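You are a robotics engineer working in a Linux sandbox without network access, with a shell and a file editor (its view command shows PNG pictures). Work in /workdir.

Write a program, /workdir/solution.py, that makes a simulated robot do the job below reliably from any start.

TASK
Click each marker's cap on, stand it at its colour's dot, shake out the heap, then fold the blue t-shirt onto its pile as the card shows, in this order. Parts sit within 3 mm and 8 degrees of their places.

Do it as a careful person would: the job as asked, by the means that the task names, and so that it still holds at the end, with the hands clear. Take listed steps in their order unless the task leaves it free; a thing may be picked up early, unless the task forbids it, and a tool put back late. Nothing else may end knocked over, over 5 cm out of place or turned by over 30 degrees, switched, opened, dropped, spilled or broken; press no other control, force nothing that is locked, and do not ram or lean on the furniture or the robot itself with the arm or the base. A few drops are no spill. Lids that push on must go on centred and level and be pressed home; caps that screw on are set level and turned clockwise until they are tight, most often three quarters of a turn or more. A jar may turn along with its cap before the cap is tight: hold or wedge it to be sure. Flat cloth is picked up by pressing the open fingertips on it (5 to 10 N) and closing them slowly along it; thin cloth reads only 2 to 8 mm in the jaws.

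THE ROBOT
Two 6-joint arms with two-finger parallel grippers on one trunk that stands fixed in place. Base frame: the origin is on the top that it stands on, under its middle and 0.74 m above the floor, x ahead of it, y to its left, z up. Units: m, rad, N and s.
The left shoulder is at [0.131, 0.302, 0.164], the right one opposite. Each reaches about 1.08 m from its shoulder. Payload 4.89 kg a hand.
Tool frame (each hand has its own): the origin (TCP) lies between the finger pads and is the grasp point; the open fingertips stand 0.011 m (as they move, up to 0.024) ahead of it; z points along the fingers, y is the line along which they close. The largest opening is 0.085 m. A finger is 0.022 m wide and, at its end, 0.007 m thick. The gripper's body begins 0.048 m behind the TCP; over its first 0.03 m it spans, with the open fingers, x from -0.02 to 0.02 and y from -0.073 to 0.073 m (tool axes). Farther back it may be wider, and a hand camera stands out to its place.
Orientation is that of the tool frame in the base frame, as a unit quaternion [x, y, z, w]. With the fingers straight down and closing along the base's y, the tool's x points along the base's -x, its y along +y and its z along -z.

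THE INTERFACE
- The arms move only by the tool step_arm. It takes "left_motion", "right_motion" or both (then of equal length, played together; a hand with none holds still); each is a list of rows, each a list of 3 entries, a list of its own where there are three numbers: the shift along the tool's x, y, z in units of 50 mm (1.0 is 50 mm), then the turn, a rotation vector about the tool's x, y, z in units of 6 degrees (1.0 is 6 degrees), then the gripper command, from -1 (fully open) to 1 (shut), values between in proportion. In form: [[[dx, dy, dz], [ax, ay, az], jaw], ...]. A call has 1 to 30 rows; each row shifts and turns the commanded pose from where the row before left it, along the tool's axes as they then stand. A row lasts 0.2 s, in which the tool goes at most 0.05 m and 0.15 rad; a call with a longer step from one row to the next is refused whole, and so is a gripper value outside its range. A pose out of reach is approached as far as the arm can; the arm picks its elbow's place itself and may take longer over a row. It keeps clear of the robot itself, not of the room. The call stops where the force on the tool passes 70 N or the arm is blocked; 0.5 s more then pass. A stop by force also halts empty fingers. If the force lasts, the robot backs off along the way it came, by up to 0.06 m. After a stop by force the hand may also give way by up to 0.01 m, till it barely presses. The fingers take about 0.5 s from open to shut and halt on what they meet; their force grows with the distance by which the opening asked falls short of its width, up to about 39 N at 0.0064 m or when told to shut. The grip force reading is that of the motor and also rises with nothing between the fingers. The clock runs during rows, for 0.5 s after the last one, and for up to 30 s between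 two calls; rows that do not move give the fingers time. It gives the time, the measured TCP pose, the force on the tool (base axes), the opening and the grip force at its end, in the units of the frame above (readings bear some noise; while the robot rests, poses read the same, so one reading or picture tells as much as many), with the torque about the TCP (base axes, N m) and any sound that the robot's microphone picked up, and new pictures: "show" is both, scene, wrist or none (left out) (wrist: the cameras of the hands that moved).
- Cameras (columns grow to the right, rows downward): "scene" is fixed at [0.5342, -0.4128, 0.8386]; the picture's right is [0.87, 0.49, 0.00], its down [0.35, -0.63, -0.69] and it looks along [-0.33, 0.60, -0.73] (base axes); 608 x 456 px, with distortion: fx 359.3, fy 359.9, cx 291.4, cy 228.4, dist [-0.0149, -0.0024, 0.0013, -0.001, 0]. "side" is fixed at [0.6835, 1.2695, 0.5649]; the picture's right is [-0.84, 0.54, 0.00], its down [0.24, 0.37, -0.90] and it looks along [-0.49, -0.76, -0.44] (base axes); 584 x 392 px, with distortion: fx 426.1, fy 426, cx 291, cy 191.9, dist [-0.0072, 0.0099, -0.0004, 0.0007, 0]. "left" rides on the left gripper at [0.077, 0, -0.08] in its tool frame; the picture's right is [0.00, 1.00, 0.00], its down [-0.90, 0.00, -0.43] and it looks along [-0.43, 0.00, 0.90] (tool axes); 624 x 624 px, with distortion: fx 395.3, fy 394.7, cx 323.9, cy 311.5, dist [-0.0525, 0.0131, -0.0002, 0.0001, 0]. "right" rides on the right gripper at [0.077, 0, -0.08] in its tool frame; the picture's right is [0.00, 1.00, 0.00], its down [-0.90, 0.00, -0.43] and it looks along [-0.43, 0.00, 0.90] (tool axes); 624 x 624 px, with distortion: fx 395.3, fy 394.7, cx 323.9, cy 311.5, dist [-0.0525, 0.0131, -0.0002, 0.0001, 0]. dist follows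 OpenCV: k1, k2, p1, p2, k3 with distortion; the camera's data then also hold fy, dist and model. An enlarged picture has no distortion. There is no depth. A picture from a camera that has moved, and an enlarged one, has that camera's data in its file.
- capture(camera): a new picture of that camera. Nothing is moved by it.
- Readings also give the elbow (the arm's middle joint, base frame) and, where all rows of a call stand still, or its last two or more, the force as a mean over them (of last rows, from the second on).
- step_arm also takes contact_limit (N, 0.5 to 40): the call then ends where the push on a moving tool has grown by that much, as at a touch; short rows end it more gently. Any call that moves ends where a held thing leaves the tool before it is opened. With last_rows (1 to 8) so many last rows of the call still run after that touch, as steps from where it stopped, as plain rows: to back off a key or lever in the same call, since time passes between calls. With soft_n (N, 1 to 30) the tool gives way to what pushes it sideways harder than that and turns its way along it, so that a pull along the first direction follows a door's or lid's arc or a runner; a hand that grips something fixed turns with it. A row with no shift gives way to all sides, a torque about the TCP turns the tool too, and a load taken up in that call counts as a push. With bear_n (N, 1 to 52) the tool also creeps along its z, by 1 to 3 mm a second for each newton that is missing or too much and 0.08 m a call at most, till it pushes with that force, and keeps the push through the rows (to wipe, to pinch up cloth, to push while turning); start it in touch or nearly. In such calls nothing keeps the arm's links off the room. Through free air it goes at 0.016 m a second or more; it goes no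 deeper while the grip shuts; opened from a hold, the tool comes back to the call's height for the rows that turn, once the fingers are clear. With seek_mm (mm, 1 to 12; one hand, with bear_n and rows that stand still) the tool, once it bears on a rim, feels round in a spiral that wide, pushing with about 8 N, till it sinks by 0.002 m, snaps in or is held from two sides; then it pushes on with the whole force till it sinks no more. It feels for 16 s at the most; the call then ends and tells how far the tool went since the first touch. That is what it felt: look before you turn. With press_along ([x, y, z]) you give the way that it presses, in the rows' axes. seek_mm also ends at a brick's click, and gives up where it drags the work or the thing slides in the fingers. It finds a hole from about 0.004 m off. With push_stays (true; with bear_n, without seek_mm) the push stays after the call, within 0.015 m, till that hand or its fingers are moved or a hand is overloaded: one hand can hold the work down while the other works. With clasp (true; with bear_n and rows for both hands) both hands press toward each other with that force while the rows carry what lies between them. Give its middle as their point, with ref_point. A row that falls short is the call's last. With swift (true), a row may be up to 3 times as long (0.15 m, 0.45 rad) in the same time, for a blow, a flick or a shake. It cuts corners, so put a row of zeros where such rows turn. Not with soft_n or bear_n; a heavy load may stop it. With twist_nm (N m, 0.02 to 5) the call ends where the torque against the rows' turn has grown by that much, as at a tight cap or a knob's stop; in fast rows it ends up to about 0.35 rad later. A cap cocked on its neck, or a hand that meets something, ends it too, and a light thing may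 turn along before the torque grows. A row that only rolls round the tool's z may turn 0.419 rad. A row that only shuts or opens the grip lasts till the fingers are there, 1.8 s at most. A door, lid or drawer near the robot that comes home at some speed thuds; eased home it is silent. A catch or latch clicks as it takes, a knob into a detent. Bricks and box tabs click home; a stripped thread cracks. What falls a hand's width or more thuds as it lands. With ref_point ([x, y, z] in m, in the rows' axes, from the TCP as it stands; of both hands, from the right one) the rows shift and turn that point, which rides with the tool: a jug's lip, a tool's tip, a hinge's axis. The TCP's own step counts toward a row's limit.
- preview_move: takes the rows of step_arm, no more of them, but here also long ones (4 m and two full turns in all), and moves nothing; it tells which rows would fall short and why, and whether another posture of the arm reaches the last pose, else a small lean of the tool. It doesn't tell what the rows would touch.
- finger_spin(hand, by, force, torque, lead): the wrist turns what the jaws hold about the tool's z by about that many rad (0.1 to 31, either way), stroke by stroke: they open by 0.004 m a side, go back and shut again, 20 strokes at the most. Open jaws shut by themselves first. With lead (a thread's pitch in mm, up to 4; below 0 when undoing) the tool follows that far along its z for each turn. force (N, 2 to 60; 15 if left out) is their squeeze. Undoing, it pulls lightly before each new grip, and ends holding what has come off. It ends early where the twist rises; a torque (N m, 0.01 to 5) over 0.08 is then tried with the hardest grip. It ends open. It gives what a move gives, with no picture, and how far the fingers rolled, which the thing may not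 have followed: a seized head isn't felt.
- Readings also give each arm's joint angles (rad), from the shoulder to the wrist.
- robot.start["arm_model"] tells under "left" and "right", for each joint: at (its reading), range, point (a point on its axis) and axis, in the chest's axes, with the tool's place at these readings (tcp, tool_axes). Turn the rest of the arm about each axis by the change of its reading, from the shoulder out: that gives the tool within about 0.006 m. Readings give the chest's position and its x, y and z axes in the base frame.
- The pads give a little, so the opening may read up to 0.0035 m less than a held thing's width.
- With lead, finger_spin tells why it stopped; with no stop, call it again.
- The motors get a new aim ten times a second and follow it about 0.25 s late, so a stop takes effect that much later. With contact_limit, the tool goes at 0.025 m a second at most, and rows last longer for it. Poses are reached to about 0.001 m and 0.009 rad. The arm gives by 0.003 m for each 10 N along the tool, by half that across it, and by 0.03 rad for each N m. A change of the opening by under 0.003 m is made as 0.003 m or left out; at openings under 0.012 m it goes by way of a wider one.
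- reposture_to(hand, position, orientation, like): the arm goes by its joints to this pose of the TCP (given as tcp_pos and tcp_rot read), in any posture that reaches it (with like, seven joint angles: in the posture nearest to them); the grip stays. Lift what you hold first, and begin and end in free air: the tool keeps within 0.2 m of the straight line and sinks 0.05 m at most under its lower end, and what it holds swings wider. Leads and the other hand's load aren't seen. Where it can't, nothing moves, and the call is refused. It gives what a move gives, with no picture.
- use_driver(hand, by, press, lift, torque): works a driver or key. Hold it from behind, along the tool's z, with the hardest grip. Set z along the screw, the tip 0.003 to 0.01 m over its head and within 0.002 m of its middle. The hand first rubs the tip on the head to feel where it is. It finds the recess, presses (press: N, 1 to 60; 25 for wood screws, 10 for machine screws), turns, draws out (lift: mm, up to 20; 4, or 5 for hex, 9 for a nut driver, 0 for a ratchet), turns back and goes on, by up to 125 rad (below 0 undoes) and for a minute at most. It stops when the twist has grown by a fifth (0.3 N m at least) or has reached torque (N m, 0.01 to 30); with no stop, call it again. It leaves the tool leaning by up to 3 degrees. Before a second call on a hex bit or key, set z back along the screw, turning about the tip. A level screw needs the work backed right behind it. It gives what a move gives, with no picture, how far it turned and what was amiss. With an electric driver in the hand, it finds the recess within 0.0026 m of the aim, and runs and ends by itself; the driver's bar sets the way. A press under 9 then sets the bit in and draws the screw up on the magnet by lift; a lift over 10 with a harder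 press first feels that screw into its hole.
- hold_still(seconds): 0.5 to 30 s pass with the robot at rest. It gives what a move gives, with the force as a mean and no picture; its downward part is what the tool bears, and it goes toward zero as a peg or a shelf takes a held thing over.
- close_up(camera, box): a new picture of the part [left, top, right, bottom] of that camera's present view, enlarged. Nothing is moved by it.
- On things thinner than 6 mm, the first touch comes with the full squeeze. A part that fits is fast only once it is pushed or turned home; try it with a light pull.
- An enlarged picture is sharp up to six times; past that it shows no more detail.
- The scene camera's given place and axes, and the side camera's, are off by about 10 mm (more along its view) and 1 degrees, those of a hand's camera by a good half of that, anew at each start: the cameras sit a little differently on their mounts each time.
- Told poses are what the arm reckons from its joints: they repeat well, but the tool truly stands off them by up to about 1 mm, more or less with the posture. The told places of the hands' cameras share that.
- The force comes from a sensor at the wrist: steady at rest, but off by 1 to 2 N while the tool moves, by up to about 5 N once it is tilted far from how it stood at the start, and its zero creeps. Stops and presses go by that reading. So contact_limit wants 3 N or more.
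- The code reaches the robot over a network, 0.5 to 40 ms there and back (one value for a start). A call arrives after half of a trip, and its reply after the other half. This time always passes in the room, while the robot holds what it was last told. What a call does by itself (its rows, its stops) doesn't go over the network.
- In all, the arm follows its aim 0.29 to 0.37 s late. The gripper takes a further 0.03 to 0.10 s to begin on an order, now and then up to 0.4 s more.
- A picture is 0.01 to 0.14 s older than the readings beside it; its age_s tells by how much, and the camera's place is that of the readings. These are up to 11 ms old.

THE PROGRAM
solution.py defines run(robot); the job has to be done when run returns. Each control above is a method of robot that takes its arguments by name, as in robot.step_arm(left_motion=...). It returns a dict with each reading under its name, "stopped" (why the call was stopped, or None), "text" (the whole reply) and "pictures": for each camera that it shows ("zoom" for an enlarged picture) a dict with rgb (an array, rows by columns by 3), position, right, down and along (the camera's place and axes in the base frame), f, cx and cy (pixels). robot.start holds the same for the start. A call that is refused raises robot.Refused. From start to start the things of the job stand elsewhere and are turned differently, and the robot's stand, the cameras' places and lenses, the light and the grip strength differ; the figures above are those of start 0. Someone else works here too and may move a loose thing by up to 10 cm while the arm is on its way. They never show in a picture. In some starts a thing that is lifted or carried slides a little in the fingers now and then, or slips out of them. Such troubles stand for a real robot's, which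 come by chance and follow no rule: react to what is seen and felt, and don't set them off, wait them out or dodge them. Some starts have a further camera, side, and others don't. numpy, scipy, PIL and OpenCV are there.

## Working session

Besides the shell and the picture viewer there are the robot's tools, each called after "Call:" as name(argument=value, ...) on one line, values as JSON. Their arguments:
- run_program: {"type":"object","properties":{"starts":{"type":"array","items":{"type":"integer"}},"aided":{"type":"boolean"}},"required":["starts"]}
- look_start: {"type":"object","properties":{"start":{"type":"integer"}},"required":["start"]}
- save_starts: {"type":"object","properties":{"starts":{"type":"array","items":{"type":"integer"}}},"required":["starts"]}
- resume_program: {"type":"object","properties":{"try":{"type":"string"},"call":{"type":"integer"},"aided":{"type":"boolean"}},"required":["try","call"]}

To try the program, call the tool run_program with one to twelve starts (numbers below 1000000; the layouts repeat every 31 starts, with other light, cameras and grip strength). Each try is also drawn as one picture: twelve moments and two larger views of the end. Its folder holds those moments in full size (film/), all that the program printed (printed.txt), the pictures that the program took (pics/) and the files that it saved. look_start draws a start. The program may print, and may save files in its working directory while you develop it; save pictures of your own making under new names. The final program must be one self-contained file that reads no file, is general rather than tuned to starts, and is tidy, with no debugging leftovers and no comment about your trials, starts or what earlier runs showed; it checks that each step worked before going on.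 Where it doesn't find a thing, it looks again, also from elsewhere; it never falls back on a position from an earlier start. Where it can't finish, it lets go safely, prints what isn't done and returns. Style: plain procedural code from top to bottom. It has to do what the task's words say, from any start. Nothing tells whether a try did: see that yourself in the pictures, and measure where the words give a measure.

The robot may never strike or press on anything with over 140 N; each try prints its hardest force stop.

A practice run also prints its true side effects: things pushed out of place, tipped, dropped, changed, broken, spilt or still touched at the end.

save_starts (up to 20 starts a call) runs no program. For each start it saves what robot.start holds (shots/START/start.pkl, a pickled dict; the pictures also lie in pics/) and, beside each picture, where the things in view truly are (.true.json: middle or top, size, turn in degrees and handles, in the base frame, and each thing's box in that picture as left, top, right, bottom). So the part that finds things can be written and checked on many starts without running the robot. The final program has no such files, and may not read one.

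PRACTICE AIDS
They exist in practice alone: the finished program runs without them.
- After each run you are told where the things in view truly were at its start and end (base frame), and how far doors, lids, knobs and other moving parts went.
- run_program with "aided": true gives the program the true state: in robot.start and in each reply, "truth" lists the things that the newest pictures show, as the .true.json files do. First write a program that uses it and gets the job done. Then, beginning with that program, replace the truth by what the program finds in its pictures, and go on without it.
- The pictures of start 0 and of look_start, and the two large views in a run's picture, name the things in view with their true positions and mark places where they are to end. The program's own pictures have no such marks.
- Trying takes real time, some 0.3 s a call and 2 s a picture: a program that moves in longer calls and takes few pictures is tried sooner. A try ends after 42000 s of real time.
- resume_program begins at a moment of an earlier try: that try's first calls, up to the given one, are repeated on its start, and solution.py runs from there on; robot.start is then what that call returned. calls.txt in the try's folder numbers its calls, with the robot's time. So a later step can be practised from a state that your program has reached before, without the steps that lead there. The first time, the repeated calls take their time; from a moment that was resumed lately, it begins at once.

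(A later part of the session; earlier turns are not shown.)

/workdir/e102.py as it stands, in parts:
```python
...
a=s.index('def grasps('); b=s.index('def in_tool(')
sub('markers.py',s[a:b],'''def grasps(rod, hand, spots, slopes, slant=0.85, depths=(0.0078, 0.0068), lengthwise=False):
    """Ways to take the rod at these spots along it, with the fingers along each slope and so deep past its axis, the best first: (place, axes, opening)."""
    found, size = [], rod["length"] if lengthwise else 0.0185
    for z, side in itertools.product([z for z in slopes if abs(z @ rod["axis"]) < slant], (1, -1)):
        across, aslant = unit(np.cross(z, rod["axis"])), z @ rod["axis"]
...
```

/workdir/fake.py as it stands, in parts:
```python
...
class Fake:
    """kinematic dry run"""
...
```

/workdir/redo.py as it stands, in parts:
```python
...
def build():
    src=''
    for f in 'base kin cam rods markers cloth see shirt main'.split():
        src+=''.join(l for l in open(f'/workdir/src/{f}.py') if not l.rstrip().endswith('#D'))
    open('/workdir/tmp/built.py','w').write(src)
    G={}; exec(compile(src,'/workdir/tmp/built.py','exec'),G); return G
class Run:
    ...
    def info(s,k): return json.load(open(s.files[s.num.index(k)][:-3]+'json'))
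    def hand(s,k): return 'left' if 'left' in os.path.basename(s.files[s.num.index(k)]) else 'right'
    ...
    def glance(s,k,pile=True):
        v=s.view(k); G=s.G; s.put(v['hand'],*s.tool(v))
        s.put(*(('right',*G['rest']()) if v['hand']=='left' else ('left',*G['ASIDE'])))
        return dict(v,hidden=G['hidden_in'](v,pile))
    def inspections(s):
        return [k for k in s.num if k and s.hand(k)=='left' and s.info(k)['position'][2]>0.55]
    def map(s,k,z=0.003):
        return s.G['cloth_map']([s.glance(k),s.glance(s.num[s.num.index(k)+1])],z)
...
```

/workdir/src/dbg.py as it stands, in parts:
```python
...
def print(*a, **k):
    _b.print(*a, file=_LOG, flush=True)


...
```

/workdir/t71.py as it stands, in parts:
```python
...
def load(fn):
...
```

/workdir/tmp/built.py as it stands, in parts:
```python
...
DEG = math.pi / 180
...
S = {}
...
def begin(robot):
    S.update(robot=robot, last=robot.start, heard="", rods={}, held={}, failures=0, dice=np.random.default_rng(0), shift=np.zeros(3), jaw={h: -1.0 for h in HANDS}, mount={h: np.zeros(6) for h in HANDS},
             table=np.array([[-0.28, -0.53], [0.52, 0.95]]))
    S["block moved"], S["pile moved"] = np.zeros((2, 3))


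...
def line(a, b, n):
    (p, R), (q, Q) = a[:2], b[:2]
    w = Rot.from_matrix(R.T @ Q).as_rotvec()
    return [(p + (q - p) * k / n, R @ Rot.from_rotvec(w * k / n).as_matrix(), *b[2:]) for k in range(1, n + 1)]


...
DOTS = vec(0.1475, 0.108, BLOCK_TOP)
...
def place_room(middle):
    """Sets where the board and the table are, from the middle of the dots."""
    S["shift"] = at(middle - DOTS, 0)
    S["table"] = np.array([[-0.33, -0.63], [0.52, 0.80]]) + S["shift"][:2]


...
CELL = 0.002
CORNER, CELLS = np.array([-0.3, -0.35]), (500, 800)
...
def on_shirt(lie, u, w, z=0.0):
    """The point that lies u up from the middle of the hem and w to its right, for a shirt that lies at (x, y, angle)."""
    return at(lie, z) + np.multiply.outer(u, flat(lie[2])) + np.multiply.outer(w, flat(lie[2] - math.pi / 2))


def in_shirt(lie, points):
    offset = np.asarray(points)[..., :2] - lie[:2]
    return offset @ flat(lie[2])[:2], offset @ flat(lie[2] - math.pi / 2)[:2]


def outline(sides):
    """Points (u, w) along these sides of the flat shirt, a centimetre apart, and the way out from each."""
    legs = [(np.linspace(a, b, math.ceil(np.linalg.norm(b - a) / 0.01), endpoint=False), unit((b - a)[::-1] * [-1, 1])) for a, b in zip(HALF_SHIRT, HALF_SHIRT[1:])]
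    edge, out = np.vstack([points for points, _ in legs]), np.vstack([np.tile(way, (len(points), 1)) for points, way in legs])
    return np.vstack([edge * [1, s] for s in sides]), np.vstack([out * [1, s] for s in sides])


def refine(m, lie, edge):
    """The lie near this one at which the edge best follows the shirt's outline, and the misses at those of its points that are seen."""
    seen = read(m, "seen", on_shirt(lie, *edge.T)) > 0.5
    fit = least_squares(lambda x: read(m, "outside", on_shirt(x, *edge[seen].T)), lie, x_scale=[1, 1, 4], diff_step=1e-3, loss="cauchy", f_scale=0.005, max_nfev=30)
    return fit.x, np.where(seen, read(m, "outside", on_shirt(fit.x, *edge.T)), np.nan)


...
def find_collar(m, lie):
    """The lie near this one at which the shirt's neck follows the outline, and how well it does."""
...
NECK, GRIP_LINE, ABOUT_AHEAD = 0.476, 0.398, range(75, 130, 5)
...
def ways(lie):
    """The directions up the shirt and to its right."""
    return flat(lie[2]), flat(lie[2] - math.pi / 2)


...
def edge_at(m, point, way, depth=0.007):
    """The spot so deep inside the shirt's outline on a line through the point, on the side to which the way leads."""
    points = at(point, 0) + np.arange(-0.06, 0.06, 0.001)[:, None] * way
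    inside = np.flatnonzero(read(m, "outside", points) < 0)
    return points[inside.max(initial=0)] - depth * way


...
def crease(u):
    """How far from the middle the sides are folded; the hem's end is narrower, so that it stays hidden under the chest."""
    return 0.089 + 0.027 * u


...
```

View /workdir/tmp/a.png

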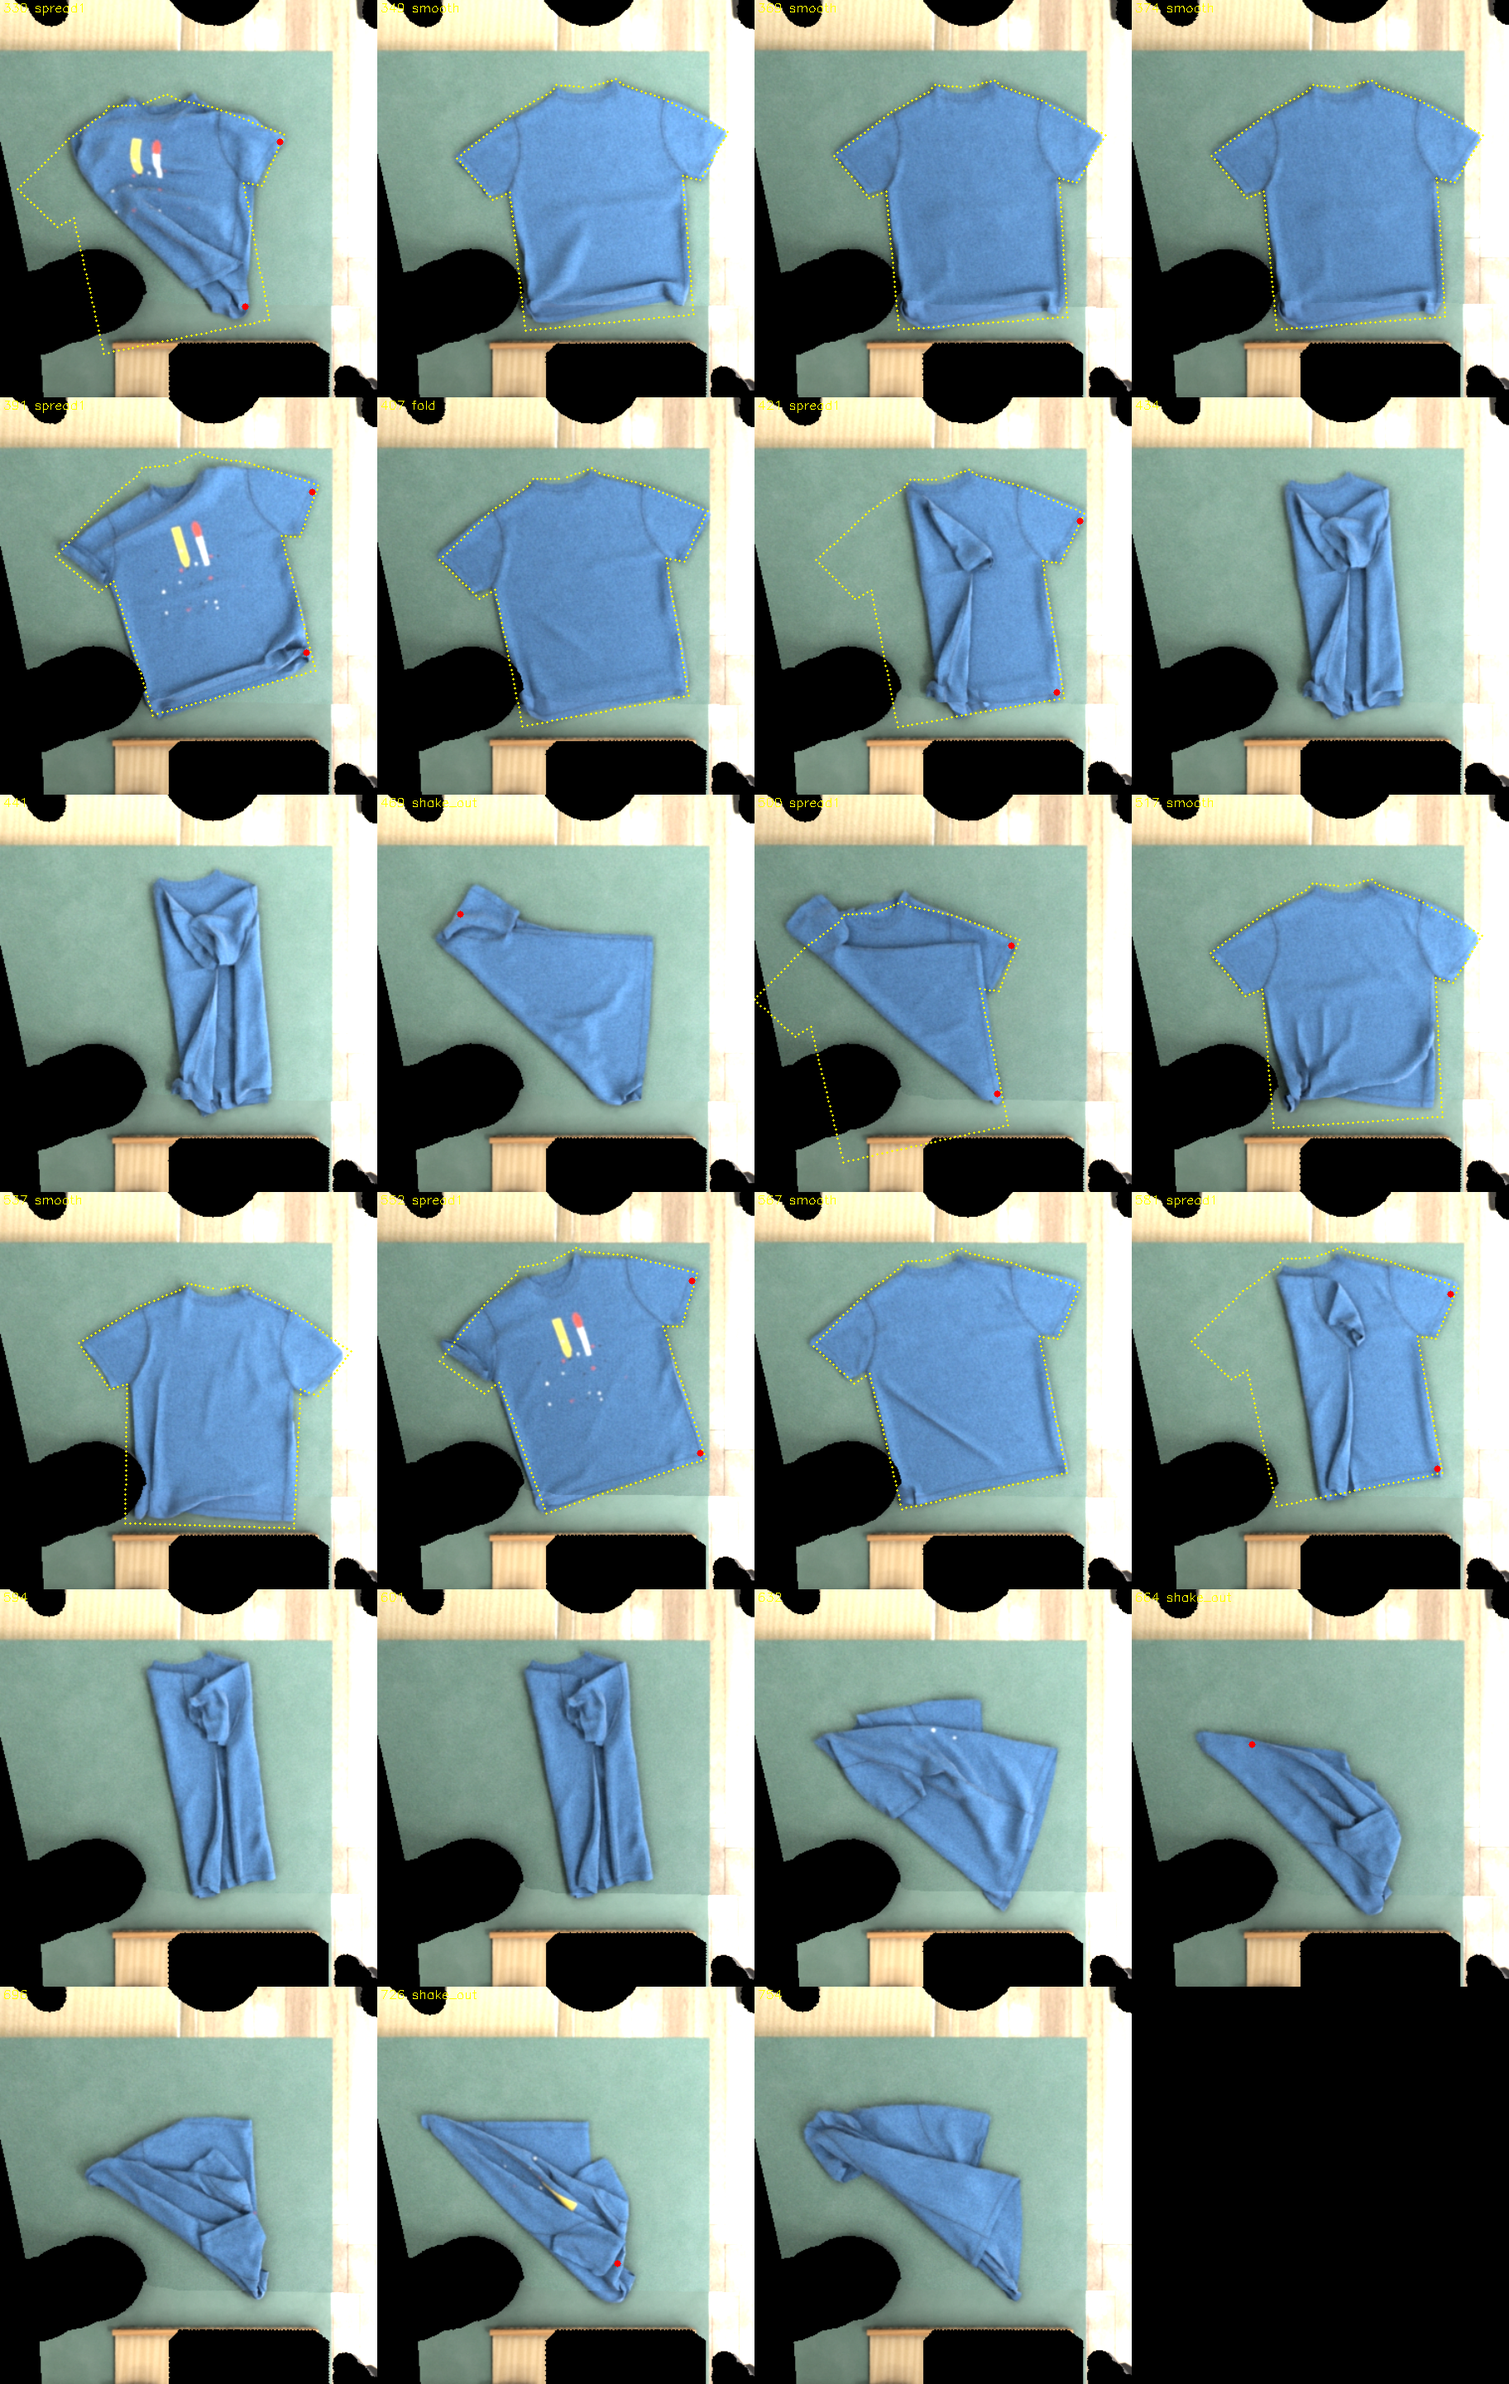

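```bash
cd /workdir && cat > t103.py <<'EOF'
"""cache all inspection maps of final-build runs"""
from redo import *
import pickle
G=build()
for dr in sorted(sum([glob.glob('runs/'+a+'*') for a in sys.argv[1:]],[])):
    out=f'tmp/maps_{dr[5:]}.pkl'
    if os.path.exists(out): continue
    r=Run(dr[5:],G); S=G['S']; L=[]
    for k in r.inspections():
        try: m=r.map(k)
        except Exception as e: print(dr,k,e); continue
        if m: L.append((k,m,*G['flatness'](m)))
    pickle.dump((S['shift'],L),open(out,'wb'))
EOF
(python t103.py 084 & python t103.py 089; wait) 2>&1 | tail; ls -la tmp/maps_0* | wc -l; cat src/see.py
```

```text
24


CELL = 0.002
CORNER, CELLS = np.array([-0.3, -0.35]), (500, 800)
HALF_SHIRT = np.array([(0, 0), (0, 0.17), (0.28, 0.175), (0.268, 0.21), (0.359, 0.274), (0.438, 0.152), (0.473, 0.074), (0.486, 0.06), (0.476, 0)])


def hidden_in(v, pile):
    """Where in the picture the robot, or the pile, hides what lies on the table."""
    hidden = np.zeros(v["rgb"].shape[:2], np.uint8)
    for hand, side in zip(HANDS, (-1, 1)):
        foot = np.array([at(ARM_BASE * side, z) * [side, 1, 1] for z in (0.03, 0.1, 0.17)])
        for centres, radii in [(arm(hand, *pose(hand))[2], ARM_RADII), hand_balls(*pose(hand), opening(hand)), (foot, np.full(3, 0.072))]:
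            for pixel, depth, radius in zip(project(v, centres), (centres - v["place"]) @ v["axes"][:, 2], radii):
                if depth > 1.5 * radius and np.abs(pixel).max() < 2000:
                    cv2.circle(hidden, pixel.astype(int).tolist(), int(6 + 1.12 * v["lens"][0, 0] * radius / depth), 1, -1)
    corners = np.array(list(itertools.product(*(boxes()[4] + [[-0.012], [0.012]]).T)))
    if pile and ((corners - v["place"]) @ v["axes"][:, 2]).min() > 0.02:
        cv2.fillConvexPoly(hidden, cv2.convexHull(project(v, corners).astype(np.int32)), 1)
    return hidden


def glance(hand, pile=True):
    v = snap(hand)
    return dict(v, hidden=hidden_in(v, pile))


def is_blue(rgb):
    a, b = chroma(cv2.GaussianBlur(rgb, (0, 0), 0.8))
    return (b > 0.10) & (b - a > 0.28) & (a < 0.02) & (rgb.max(-1) > 20)


def cloth_map(views, z, limits=(-np.inf, np.inf)):
    """The shirt as seen from above at the level z, within limits in y: which cells are seen, and how far each lies outside its outline."""
    grid = np.dstack([*(CORNER[:, None, None] + CELL * np.indices(CELLS)), np.full(CELLS, z)])
    rgb, seen = np.zeros((*CELLS, 3), np.uint8), np.zeros(CELLS, bool)
    for v in views:
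        new = warp(v, grid, 255 - 255 * v["hidden"]) == 255
        rgb[new & ~seen], seen = warp(v, grid)[new & ~seen], seen | new
    distance, nearest = ndimage.distance_transform_edt(~seen, return_indices=True)
    blue = is_blue(rgb[tuple(nearest)]) & (distance < 0.03 / CELL) & (limits[0] < grid[..., 1]) & (grid[..., 1] < limits[1])
    labels, count = ndimage.label(ndimage.binary_opening(ndimage.binary_fill_holes(ndimage.binary_closing(blue, iterations=2))))
    areas = ndimage.sum(seen, labels, range(1, count + 1)) * CELL ** 2
    if not count or areas.max() < 0.004:
        return None
    body = labels == 1 + areas.argmax()
    outside = np.where(body, 0.5 - ndimage.distance_transform_edt(body), ndimage.distance_transform_edt(~body) - 0.5) * CELL
    return {"rgb": rgb, "seen": seen, "body": body & seen, "outside": outside, "points": CORNER + CELL * np.argwhere(body & seen)}


def read(m, layer, points):
    return ndimage.map_coordinates(m[layer].astype(np.float32, copy=False), ((np.asarray(points)[..., :2] - CORNER) / CELL).T, order=1, mode="nearest")


def on_shirt(lie, u, w, z=0.0):
    """The point that lies u up from the middle of the hem and w to its right, for a shirt that lies at (x, y, angle)."""
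    return at(lie, z) + np.multiply.outer(u, flat(lie[2])) + np.multiply.outer(w, flat(lie[2] - math.pi / 2))


def in_shirt(lie, points):
    offset = np.asarray(points)[..., :2] - lie[:2]
    return offset @ flat(lie[2])[:2], offset @ flat(lie[2] - math.pi / 2)[:2]


def outline(sides):
    """Points (u, w) along these sides of the flat shirt, a centimetre apart, and the way out from each."""
    legs = [(np.linspace(a, b, math.ceil(np.linalg.norm(b - a) / 0.01), endpoint=False), unit((b - a)[::-1] * [-1, 1])) for a, b in zip(HALF_SHIRT, HALF_SHIRT[1:])]
    edge, out = np.vstack([points for points, _ in legs]), np.vstack([np.tile(way, (len(points), 1)) for points, way in legs])
    return np.vstack([edge * [1, s] for s in sides]), np.vstack([out * [1, s] for s in sides])


def refine(m, lie, edge):
    """The lie near this one at which the edge best follows the shirt's outline, and the misses at those of its points that are seen."""
    seen = read(m, "seen", on_shirt(lie, *edge.T)) > 0.5
    fit = least_squares(lambda x: read(m, "outside", on_shirt(x, *edge[seen].T)), lie, x_scale=[1, 1, 4], diff_step=1e-3, loss="cauchy", f_scale=0.005, max_nfev=30)
    return fit.x, np.where(seen, read(m, "outside", on_shirt(fit.x, *edge.T)), np.nan)


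def match(m, edge, out, angles):
    """The lie, anywhere and at about one of these angles, at which the edge best follows the shirt's outline, and its misses."""
    low, high = ((m["points"].min(0) - 0.05 - CORNER) / CELL).astype(int).clip(0), ((m["points"].max(0) + 0.05 - CORNER) / CELL).astype(int)
    signs = np.where(m["body"], 1.0, -1.0 * m["seen"])[low[0]:high[0]:2, low[1]:high[1]:2].astype(np.float32)
    middle, best = edge.mean(0), (-np.inf,)
    for angle in np.array(angles) * DEG:
        kernel = np.zeros((181, 181), np.float32)
        for offset in (-0.03, -0.016, -0.006, 0.006, 0.016):
            cells = np.round(on_shirt((0, 0, angle), *(edge - middle + offset * out).T)[:, :2] / (2 * CELL)).astype(int) + 90
            np.add.at(kernel, tuple(cells.T), 1 if offset < 0 else -1.5)
        scores = cv2.filter2D(np.pad(signs, 1, constant_values=-1), -1, kernel, borderType=cv2.BORDER_REPLICATE)[1:-1, 1:-1]
        place = CORNER + CELL * (low + 2 * np.array(np.unravel_index(scores.argmax(), scores.shape)))
        best = max(best, (scores.max(), np.r_[on_shirt((*place, angle), *-middle)[:2], angle]), key=lambda b: b[0])
    return refine(m, best[1], edge)


def agreement(misses, within):
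    """The share of an edge that lies so near the outline, where unseen points count half."""
    unseen = np.isnan(misses)
    return ((np.abs(misses[~unseen]) < within).sum() + 0.5 * unseen.sum()) / len(misses)


def side_piece(side):
    """The outline from the hem to the shoulder, in which the armpit counts threefold."""
    edge, out = outline([side])
    counts = (np.abs(edge[:, 1]) > 0.1) * (edge[:, 0] > 0.02) * (1 + 2 * (np.linalg.norm(np.abs(edge) - HALF_SHIRT[2], axis=1) < 0.045))
    return np.repeat(edge, counts, axis=0), np.repeat(out, counts, axis=0)


def top_piece(side):
    """The outline from this side's cuff over the collar to the other shoulder."""
    edge, out = outline([1, -1])
    top = (edge[:, 0] > 0.305) & (edge[:, 1] * side > -0.15)
    return edge[top], out[top]


def find_side(m, side, angles):
    """How clearly this side of the shirt shows in the outline (above 0 if it does), and the lie that it tells."""
    fits = [(*match(m, *piece(side), angles), needed) for piece, needed in [(side_piece, 0.73 - 0.05 * side), (top_piece, 0.845)]]
    return max((((agreement(misses, 0.013) - needed) / (1 - needed), lie) for lie, misses, needed in fits), key=lambda fit: fit[0])


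def find_print(m):
    """The middle of the yellow and red print on the shirt's front; None if it doesn't show."""
    a, b = chroma(m["rgb"])
    cells = np.argwhere(m["body"] & (m["outside"] < -0.008) & (b - a < np.median((b - a)[m["body"]]) - 0.7))
    return CORNER + CELL * cells.mean(0) if len(cells) * CELL ** 2 > 0.0004 else None


def relief(views, grid):
    """The cloth's height over a millimetre grid: the level at which the views agree best on its grain."""
    grains, levels, scores = [], np.arange(0.03, 0.125, 0.001), []
    for v in views:
        light = np.log(v["rgb"].sum(-1, dtype=np.float32) + 20)
        grain = cv2.GaussianBlur(light, (0, 0), 0.8) - cv2.GaussianBlur(light, (0, 0), 3)
        grains.append(grain / np.sqrt(cv2.GaussianBlur(grain ** 2, (0, 0), 4) + 1e-6) * (1 - v["hidden"]))
    for z in levels:
        laid = np.array([warp(v, grid + z * Z, grain) for v, grain in zip(views, grains)])
        scores.append(cv2.GaussianBlur(laid.sum(0) ** 2 - (laid ** 2).sum(0), (0, 0), 5))
    heights = ndimage.median_filter(levels[ndimage.gaussian_filter1d(scores, 1, axis=0).argmax(0)], 11)
    patches = ndimage.label(ndimage.morphological_gradient(heights, 3) < 0.0045)[0]
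    stray = (patches == 0) | (np.bincount(patches.ravel())[patches] < 900)
    return heights[tuple(ndimage.distance_transform_edt(stray, return_indices=True)[1])]


def find_collar(m, lie):
    """The lie near this one at which the shirt's neck follows the outline, and how well it does."""
    edge, out = outline([1, -1])
    neck = np.abs(edge[:, 1]) < 0.085
    edge, neck = edge[neck & (edge[:, 0] > 0.4)], on_shirt(lie, 0.476, 0)
    best = (np.inf,)
    for angle in lie[2] + np.arange(-14, 15, 2) * DEG:
        origins = on_shirt((*neck[:2], angle), *np.meshgrid(np.arange(-0.06, 0.061, 0.003) - 0.476, np.arange(-0.04, 0.041, 0.003))).reshape(-1, 1, 3)
        misses = read(m, "outside", (origins + on_shirt((0, 0, angle), *edge.T)).reshape(-1, 3)).reshape(len(origins), -1)
        scores = np.minimum(np.abs(misses), 0.01).mean(1) + 0.002 * (angle - lie[2]) ** 2
        best = min(best, (scores.min(), np.r_[origins[scores.argmin(), 0, :2], angle]), key=lambda b: b[0])
    return best[1], best[0]
```

```bash
cd /workdir && cat > t104.py <<'EOF'
"""flat / one / strip, upper part, in the flat's frame"""
from redo import *
import pickle
np.set_printoptions(precision=3,suppress=True,linewidth=200)
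G=build(); globals().update({k:v for k,v in G.items() if k[0]!='_'}); begin(Fake(0,G))
ims=[]
def crop(m,lie):
    grid=on_shirt(lie,*np.mgrid[0.52:0.2:-0.0015,-0.125:0.125:0.0015]); q=((grid[...,:2]-CORNER)/CELL).astype(np.float32)
    im=cv2.remap(m['rgb'],q[...,1],q[...,0],cv2.INTER_CUBIC)[:,:,::-1].copy(); im=cv2.convertScaleAbs(im,alpha=190/np.median(im[60:,50:-50,0]))
    for w in (-0.1,0,0.1): cv2.line(im,(int((w+0.125)/0.0015),0),(int((w+0.125)/0.0015),45),(0,255,255),1)
    return im
for f in sorted(sum([glob.glob('tmp/maps_'+a+'*') for a in sys.argv[1:]],[])):
    sh,L=pickle.load(open(f,'rb')); place_room(DOTS+sh)
    for i in range(len(L)-2):
        A=[len(x[1]['points'])*CELL**2 for x in L[i:i+3]]
        if L[i][3]>0.84 and 0.12<A[1]<0.15 and A[2]<0.105:
            lie=L[i][2]; u,w=outline([1,-1])[0].T
            l1,_=refine(L[i+1][1],lie,np.c_[u,np.clip(w,0.002-crease(u),1)]); l2,_=refine(L[i+2][1],l1,np.c_[u,np.clip(w,0.002-crease(u),crease(u)-0.002)])
            m=L[i+2][1]; neck,miss=find_collar(m,l2); off=in_shirt(l2,on_shirt(neck,NECK,0))[1]
            e=lambda m,l,u,s: in_shirt(l,edge_at(m,on_shirt(l,u,s*0.1),s*ways(l)[1],0))[1]
            print(f[9:-4].replace('_start',' '),L[i][0],sh[:2].round(2),f'ang {lie[2]/DEG:.0f} x {lie[0]:.3f} share {L[i][3]:.2f} | inner edge',np.array([e(L[i+1][1],l1,u,-1) for u in (0.03,0.15,0.28,0.36,0.43)]),f'| collar {off:.3f} miss {miss:.4f}',np.array([e(m,l2,0.43,s)-off for s in (-1,1)]))
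            im=np.hstack([crop(L[i+1][1],l1),crop(m,l2)]); cv2.putText(im,f[9:-4].replace('_start',' ')+f' {L[i][0]}',(3,205),0,0.5,(0,255,255),1); ims.append(im)
n=5; ims+=[np.zeros_like(ims[0])]*(-len(ims)%n)
cv2.imwrite('tmp/a.png',np.vstack([np.hstack(ims[i:i+n]) for i in range(0,len(ims),n)]))
EOF
python t104.py 084 089
```

```text
084 248 310 [-0. -0.] ang 99 x 0.341 share 0.95 | inner edge [-0.086 -0.094 -0.094 -0.097 -0.097] | collar -0.004 miss 0.0022 [-0.094  0.103]
084 251 411 [0.05 0.05] ang 100 x 0.369 share 0.92 | inner edge [-0.085 -0.095 -0.095 -0.098 -0.101] | collar 0.002 miss 0.0023 [-0.101  0.095]
084 252 417 [-0.   0.1] ang 98 x 0.328 share 0.96 | inner edge [-0.088 -0.093 -0.093 -0.094 -0.097] | collar -0.004 miss 0.0020 [-0.09   0.102]
084 254 355 [0. 0.] ang 91 x 0.295 share 0.95 | inner edge [-0.082 -0.092 -0.087 -0.094 -0.096] | collar -0.004 miss 0.0023 [-0.093  0.096]
084 256 333 [-0.   0.1] ang 101 x 0.319 share 0.95 | inner edge [-0.088 -0.09  -0.091 -0.094 -0.098] | collar -0.001 miss 0.0025 [-0.093  0.099]
084 258 416 [0.  0.1] ang 102 x 0.331 share 0.91 | inner edge [-0.084 -0.092 -0.094 -0.094 -0.094] | collar -0.004 miss 0.0022 [-0.089  0.099]
084 259 319 [0.  0.1] ang 102 x 0.348 share 0.92 | inner edge [-0.079 -0.091 -0.096 -0.097 -0.094] | collar 0.002 miss 0.0024 [-0.099  0.098]
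084 260 318 [0.05 0.05] ang 103 x 0.385 share 0.99 | inner edge [-0.088 -0.095 -0.095 -0.097 -0.099] | collar 0.002 miss 0.0020 [-0.099  0.094]
084 264 350 [-0.  0.] ang 100 x 0.331 share 0.99 | inner edge [-0.085 -0.093 -0.096 -0.095 -0.091] | collar 0.008 miss 0.0015 [-0.098  0.084]
084 270 559 [-0.   0.1] ang 108 x 0.345 share 0.90 | inner edge [-0.087 -0.093 -0.096 -0.097 -0.099] | collar 0.008 miss 0.0018 [-0.103  0.09 ]
089 280 348 [-0. -0.] ang 100 x 0.328 share 0.98 | inner edge [-0.082 -0.092 -0.097 -0.097 -0.096] | collar 0.008 miss 0.0014 [-0.108  0.092]
089 281 525 [0.05 0.05] ang 103 x 0.391 share 0.97 | inner edge [-0.084 -0.089 -0.098 -0.098 -0.097] | collar 0.005 miss 0.0015 [-0.104  0.096]
089 281 718 [0.05 0.05] ang 103 x 0.386 share 0.85 | inner edge [-0.085 -0.092 -0.094 -0.095 -0.097] | collar 0.010 miss 0.0032 [-0.107  0.089]
089 284 326 [-0. -0.] ang 101 x 0.322 share 0.97 | inner edge [-0.083 -0.091 -0.095 -0.098 -0.09 ] | collar 0.005 miss 0.0017 [-0.1    0.093]
089 286 309 [0. 0.] ang 99 x 0.342 share 0.96 | inner edge [-0.083 -0.093 -0.094 -0.096 -0.095] | collar -0.001 miss 0.0015 [-0.097  0.102]
089 288 407 [0.  0.1] ang 100 x 0.310 share 0.92 | inner edge [-0.089 -0.087 -0.092 -0.094 -0.098] | collar -0.021 miss 0.0020 [-0.082  0.127]
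089 288 567 [0.  0.1] ang 102 x 0.313 share 0.90 | inner edge [-0.089 -0.086 -0.088 -0.093 -0.1  ] | collar -0.025 miss 0.0022 [-0.074  0.13 ]
089 292 608 [ 0.  -0.1] ang 106 x 0.335 share 0.92 | inner edge [-0.088 -0.093 -0.095 -0.094 -0.1  ] | collar 0.016 miss 0.0023 [-0.116  0.083]
089 294 484 [-0.  0.] ang 100 x 0.341 share 0.95 | inner edge [-0.08  -0.094 -0.097 -0.098 -0.097] | collar 0.005 miss 0.0024 [-0.102  0.092]
089 296 351 [-0. -0.] ang 102 x 0.339 share 0.95 | inner edge [-0.082 -0.087 -0.098 -0.096 -0.097] | collar 0.016 miss 0.0013 [-0.108  0.081]
089 298 348 [-0.   0.1] ang 105 x 0.356 share 0.96 | inner edge [-0.09  -0.095 -0.1   -0.099 -0.097] | collar 0.008 miss 0.0020 [-0.106  0.091]
089 302 395 [-0.   0.1] ang 101 x 0.345 share 0.96 | inner edge [-0.085 -0.093 -0.094 -0.092 -0.09 ] | collar -0.013 miss 0.0017 [-0.082  0.109]
089 302 766 [-0.   0.1] ang 109 x 0.332 share 0.91 | inner edge [-0.086 -0.09  -0.089 -0.093 -0.099] | collar -0.013 miss 0.0018 [-0.084  0.108]
089 308 357 [-0.   -0.05] ang 93 x 0.319 share 0.97 | inner edge [-0.076 -0.091 -0.094 -0.096 -0.096] | collar 0.002 miss 0.0014 [-0.099  0.096]
089 308 619 [-0.   -0.05] ang 105 x 0.344 share 0.90 | inner edge [-0.09  -0.09  -0.095 -0.098 -0.099] | collar 0.029 miss 0.0026 [-0.128  0.071]
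089 308 774 [-0.   -0.05] ang 103 x 0.337 share 0.88 | inner edge [-0.088 -0.091 -0.092 -0.096 -0.097] | collar -0.003 miss 0.0025 [-0.096  0.096]
089 331 348 [ 0.  -0.1] ang 88 x 0.279 share 0.92 | inner edge [-0.07  -0.089 -0.097 -0.097 -0.094] | collar 0.005 miss 0.0023 [-0.101  0.092]
```

View /workdir/tmp/a.png

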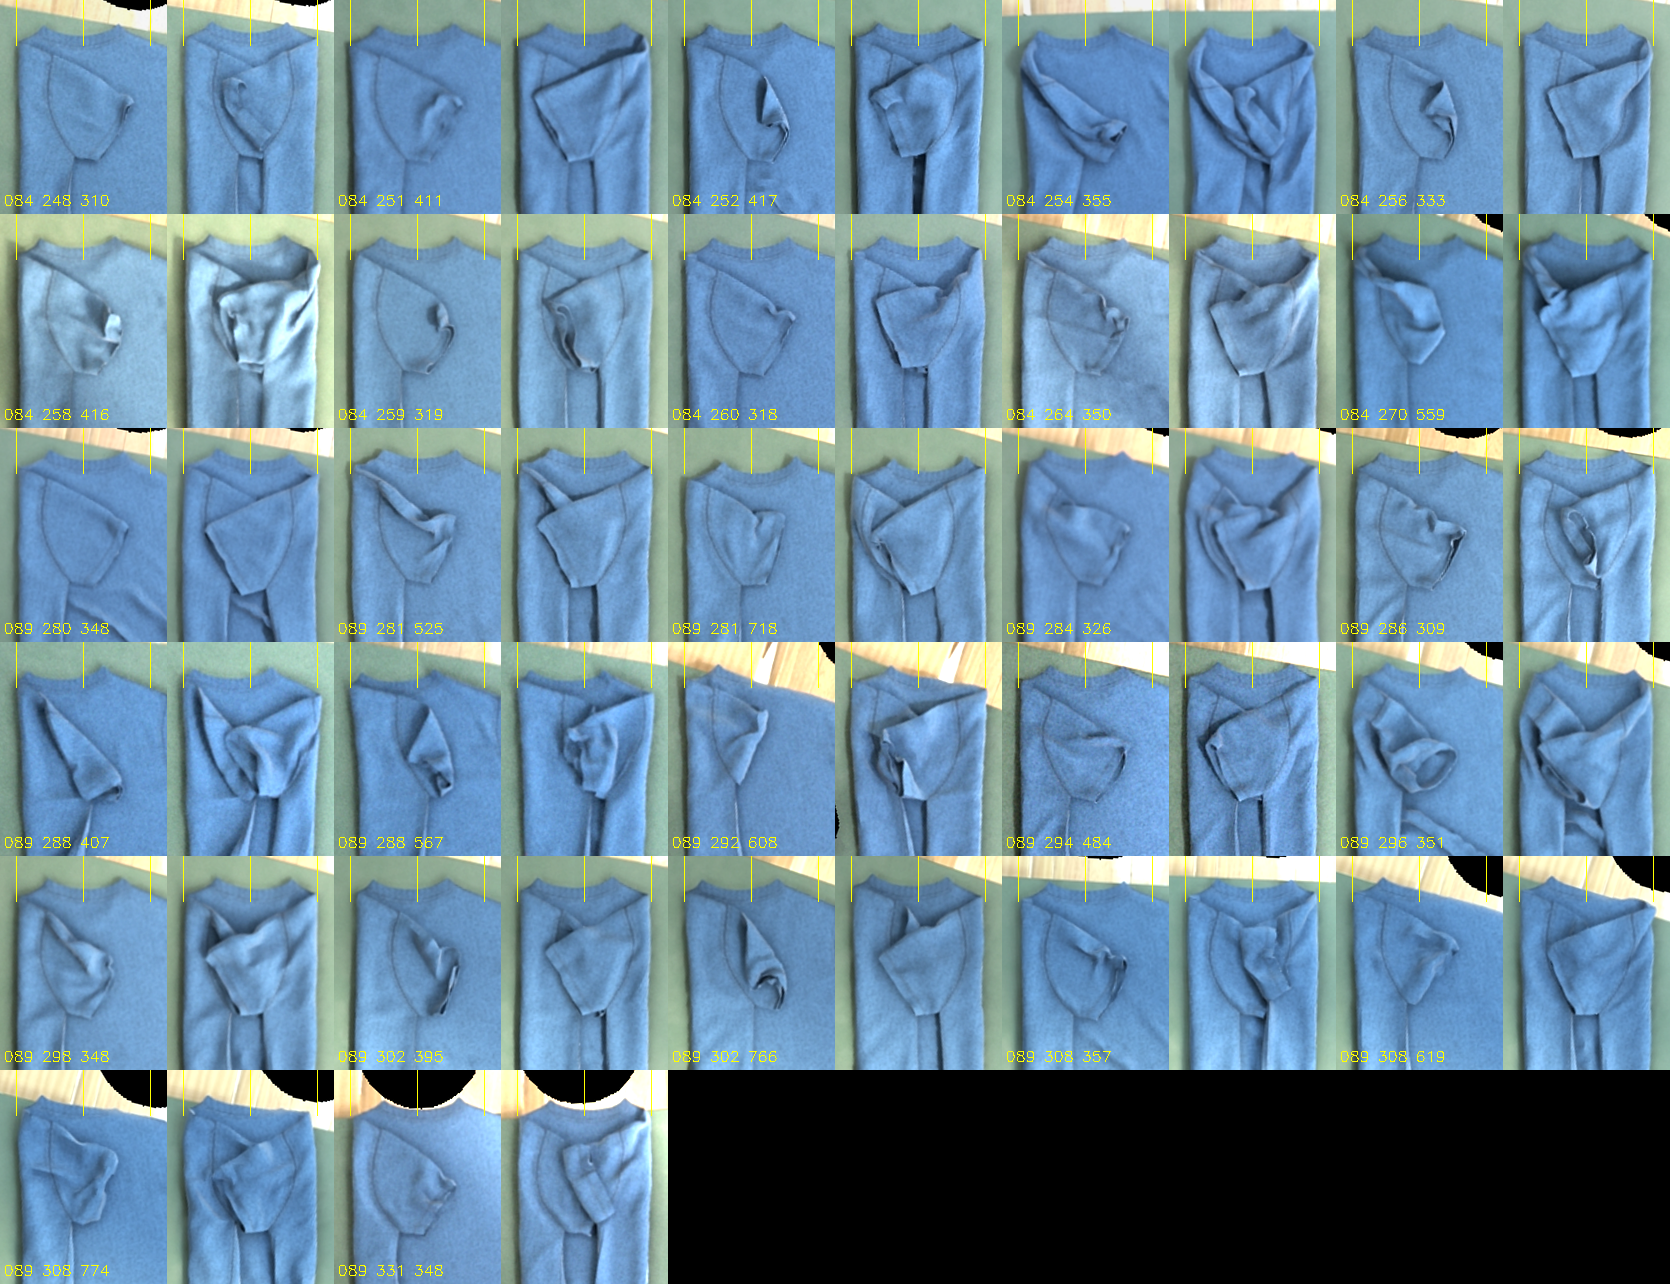

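```bash
cd /workdir && cat > t105.py <<'EOF'
"""every try at the pile: strip, collar view, result"""
import sys,os,cv2,numpy as np,pickle
from redo import *
np.set_printoptions(precision=3,suppress=True,linewidth=200)
G=build(); ims=[]; W=int(os.environ.get('W',320))
for dr in sorted(sum([glob.glob('runs/'+a+'*') for a in sys.argv[1:]],[])):
    r=Run(dr[5:],G); S=G['S']; sh=S['shift']; L=pickle.load(open(f'tmp/maps_{dr[5:]}.pkl','rb'))[1]; ks=[x[0] for x in L]
    tops=[k for k in r.num if k and r.hand(k)=='right' and np.linalg.norm(np.array(r.info(k)['position'])-sh-[0.37,0.05,0.45])<0.11 and abs(r.info(k)['position'][2]-0.447)<0.01]
    for a,b in zip(tops,tops[1:]):
        if any(a<k<b for k in ks) or a<min(ks): continue
        m0=G['cloth_map']([r.glance(a,False)],0.047,(-np.inf,G['boxes']()[0,1,1]+0.03))
        (x,y),size,angle=cv2.minAreaRect((m0['points']*1000).astype(np.float32)); pile=np.array([x/1000,y/1000,(135+(angle+45)%90)*np.pi/180])
        v=r.glance(b,False); m=G['cloth_map']([v],0.062,(-np.inf,G['boxes']()[0,1,1]+0.03)); u,w=G['in_shirt'](pile,m['points'])
        grid=G['on_shirt'](pile,*np.mgrid[0.16:-0.16:-0.001,-0.16:0.16:0.001])
        im=cv2.resize(G['warp'](v,grid+[0,0,0.062])[:,:,::-1],(W,W)); im=cv2.convertScaleAbs(im,alpha=170/np.median(im[W//3:-W//3,W//3:-W//3,0]))
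        k=W/320; cv2.rectangle(im,(int((160-107.5)*k),int((160-122)*k)),(int((160+107.5)*k),int((160+122)*k)),(0,255,255),1); cv2.line(im,(W//2,0),(W//2,40),(0,255,255),1)
        ms=[x for x in L if x[0]<a][-1][1]; (x,y),size,angle=cv2.minAreaRect((ms['points']*1000).astype(np.float32)); lie=np.array([x/1000,y/1000,(45+(angle+45)%90)*np.pi/180])
        q=((G['on_shirt'](lie,*np.meshgrid(np.linspace(0.27,-0.27,W),np.linspace(-0.135,0.135,W//2),indexing='ij'))[...,:2]-G['CORNER'])/0.002).astype(np.float32)
        st=cv2.remap(ms['rgb'],q[...,1],q[...,0],cv2.INTER_CUBIC)[:,:,::-1].copy(); st=cv2.convertScaleAbs(st,alpha=190/np.median(st[60:-60,50:-50,0]))
        cv2.putText(im,dr[5:]+f' {b}',(3,14),0,0.5,(0,255,255),1); ims.append(np.hstack([st,im]))
        pr=G['find_print'](m)
        print(dr[5:],b,np.array([u.min(),u.max(),w.min(),w.max()]),pr is not None and np.subtract(G['in_shirt'](pile,pr),G['in_shirt'](pile,G['find_print'](m0))))
n=int(os.environ.get('N',4)); ims+=[np.zeros_like(ims[0])]*(-len(ims)%n)
cv2.imwrite('tmp/a.png',np.vstack([np.hstack(ims[i:i+n]) for i in range(0,len(ims),n)]))
EOF
python t105.py 089
```

```text
089_start280 408 [-0.119  0.131 -0.108  0.107] [0.015 0.006]
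089_start281 581 [-0.123  0.132 -0.119  0.114] [0.008 0.016]
089_start284 385 [-0.112  0.136 -0.113  0.104] [0.016 0.004]
089_start286 367 [-0.113  0.135 -0.103  0.103] [0.022 0.   ]
089_start294 543 [-0.116  0.13  -0.104  0.101] [ 0.016 -0.001]
089_start296 409 [-0.124  0.125 -0.11   0.101] [0.003 0.001]
089_start298 411 [-0.122  0.123 -0.109  0.098] [ 0.012 -0.006]
089_start302 457 [-0.113  0.135 -0.108  0.111] [0.022 0.02 ]
089_start302 826 [-0.109  0.141 -0.109  0.097] [0.039 0.009]
089_start308 415 [-0.111  0.126 -0.108  0.102] [0.042 0.003]
089_start308 831 [-0.122  0.125 -0.112  0.097] [0.035 0.025]
089_start331 409 [-0.121  0.115 -0.104  0.113] [ 0.009 -0.004]
```

View /workdir/tmp/a.png

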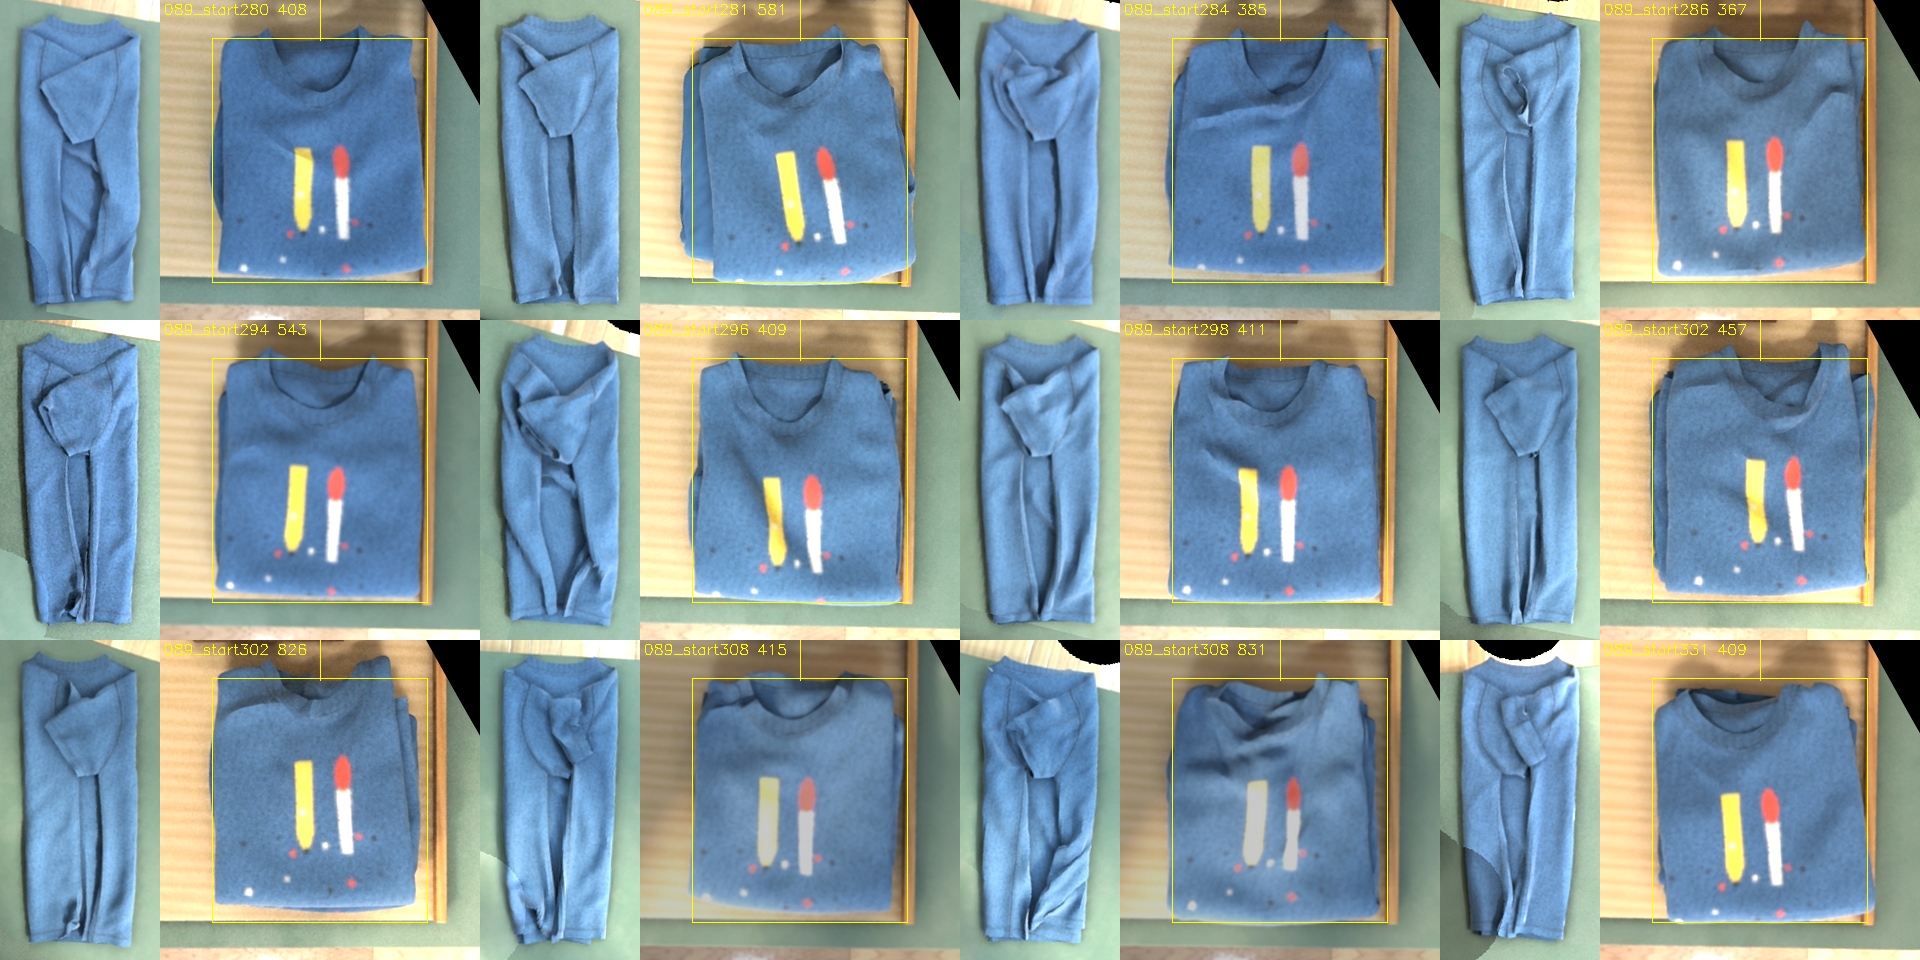

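```bash
cd /workdir && K=0.8 N=6 python maps.py 089_start292; cp tmp/a.png tmp/b.png;  K=0.8 N=6 python maps.py 089_start281; python -c "
import cv2,numpy as np
cv2.imwrite('tmp/a.png',np.vstack([cv2.imread('tmp/b.png'),cv2.imread('tmp/a.png')]))"
```

```text
(no output)
```

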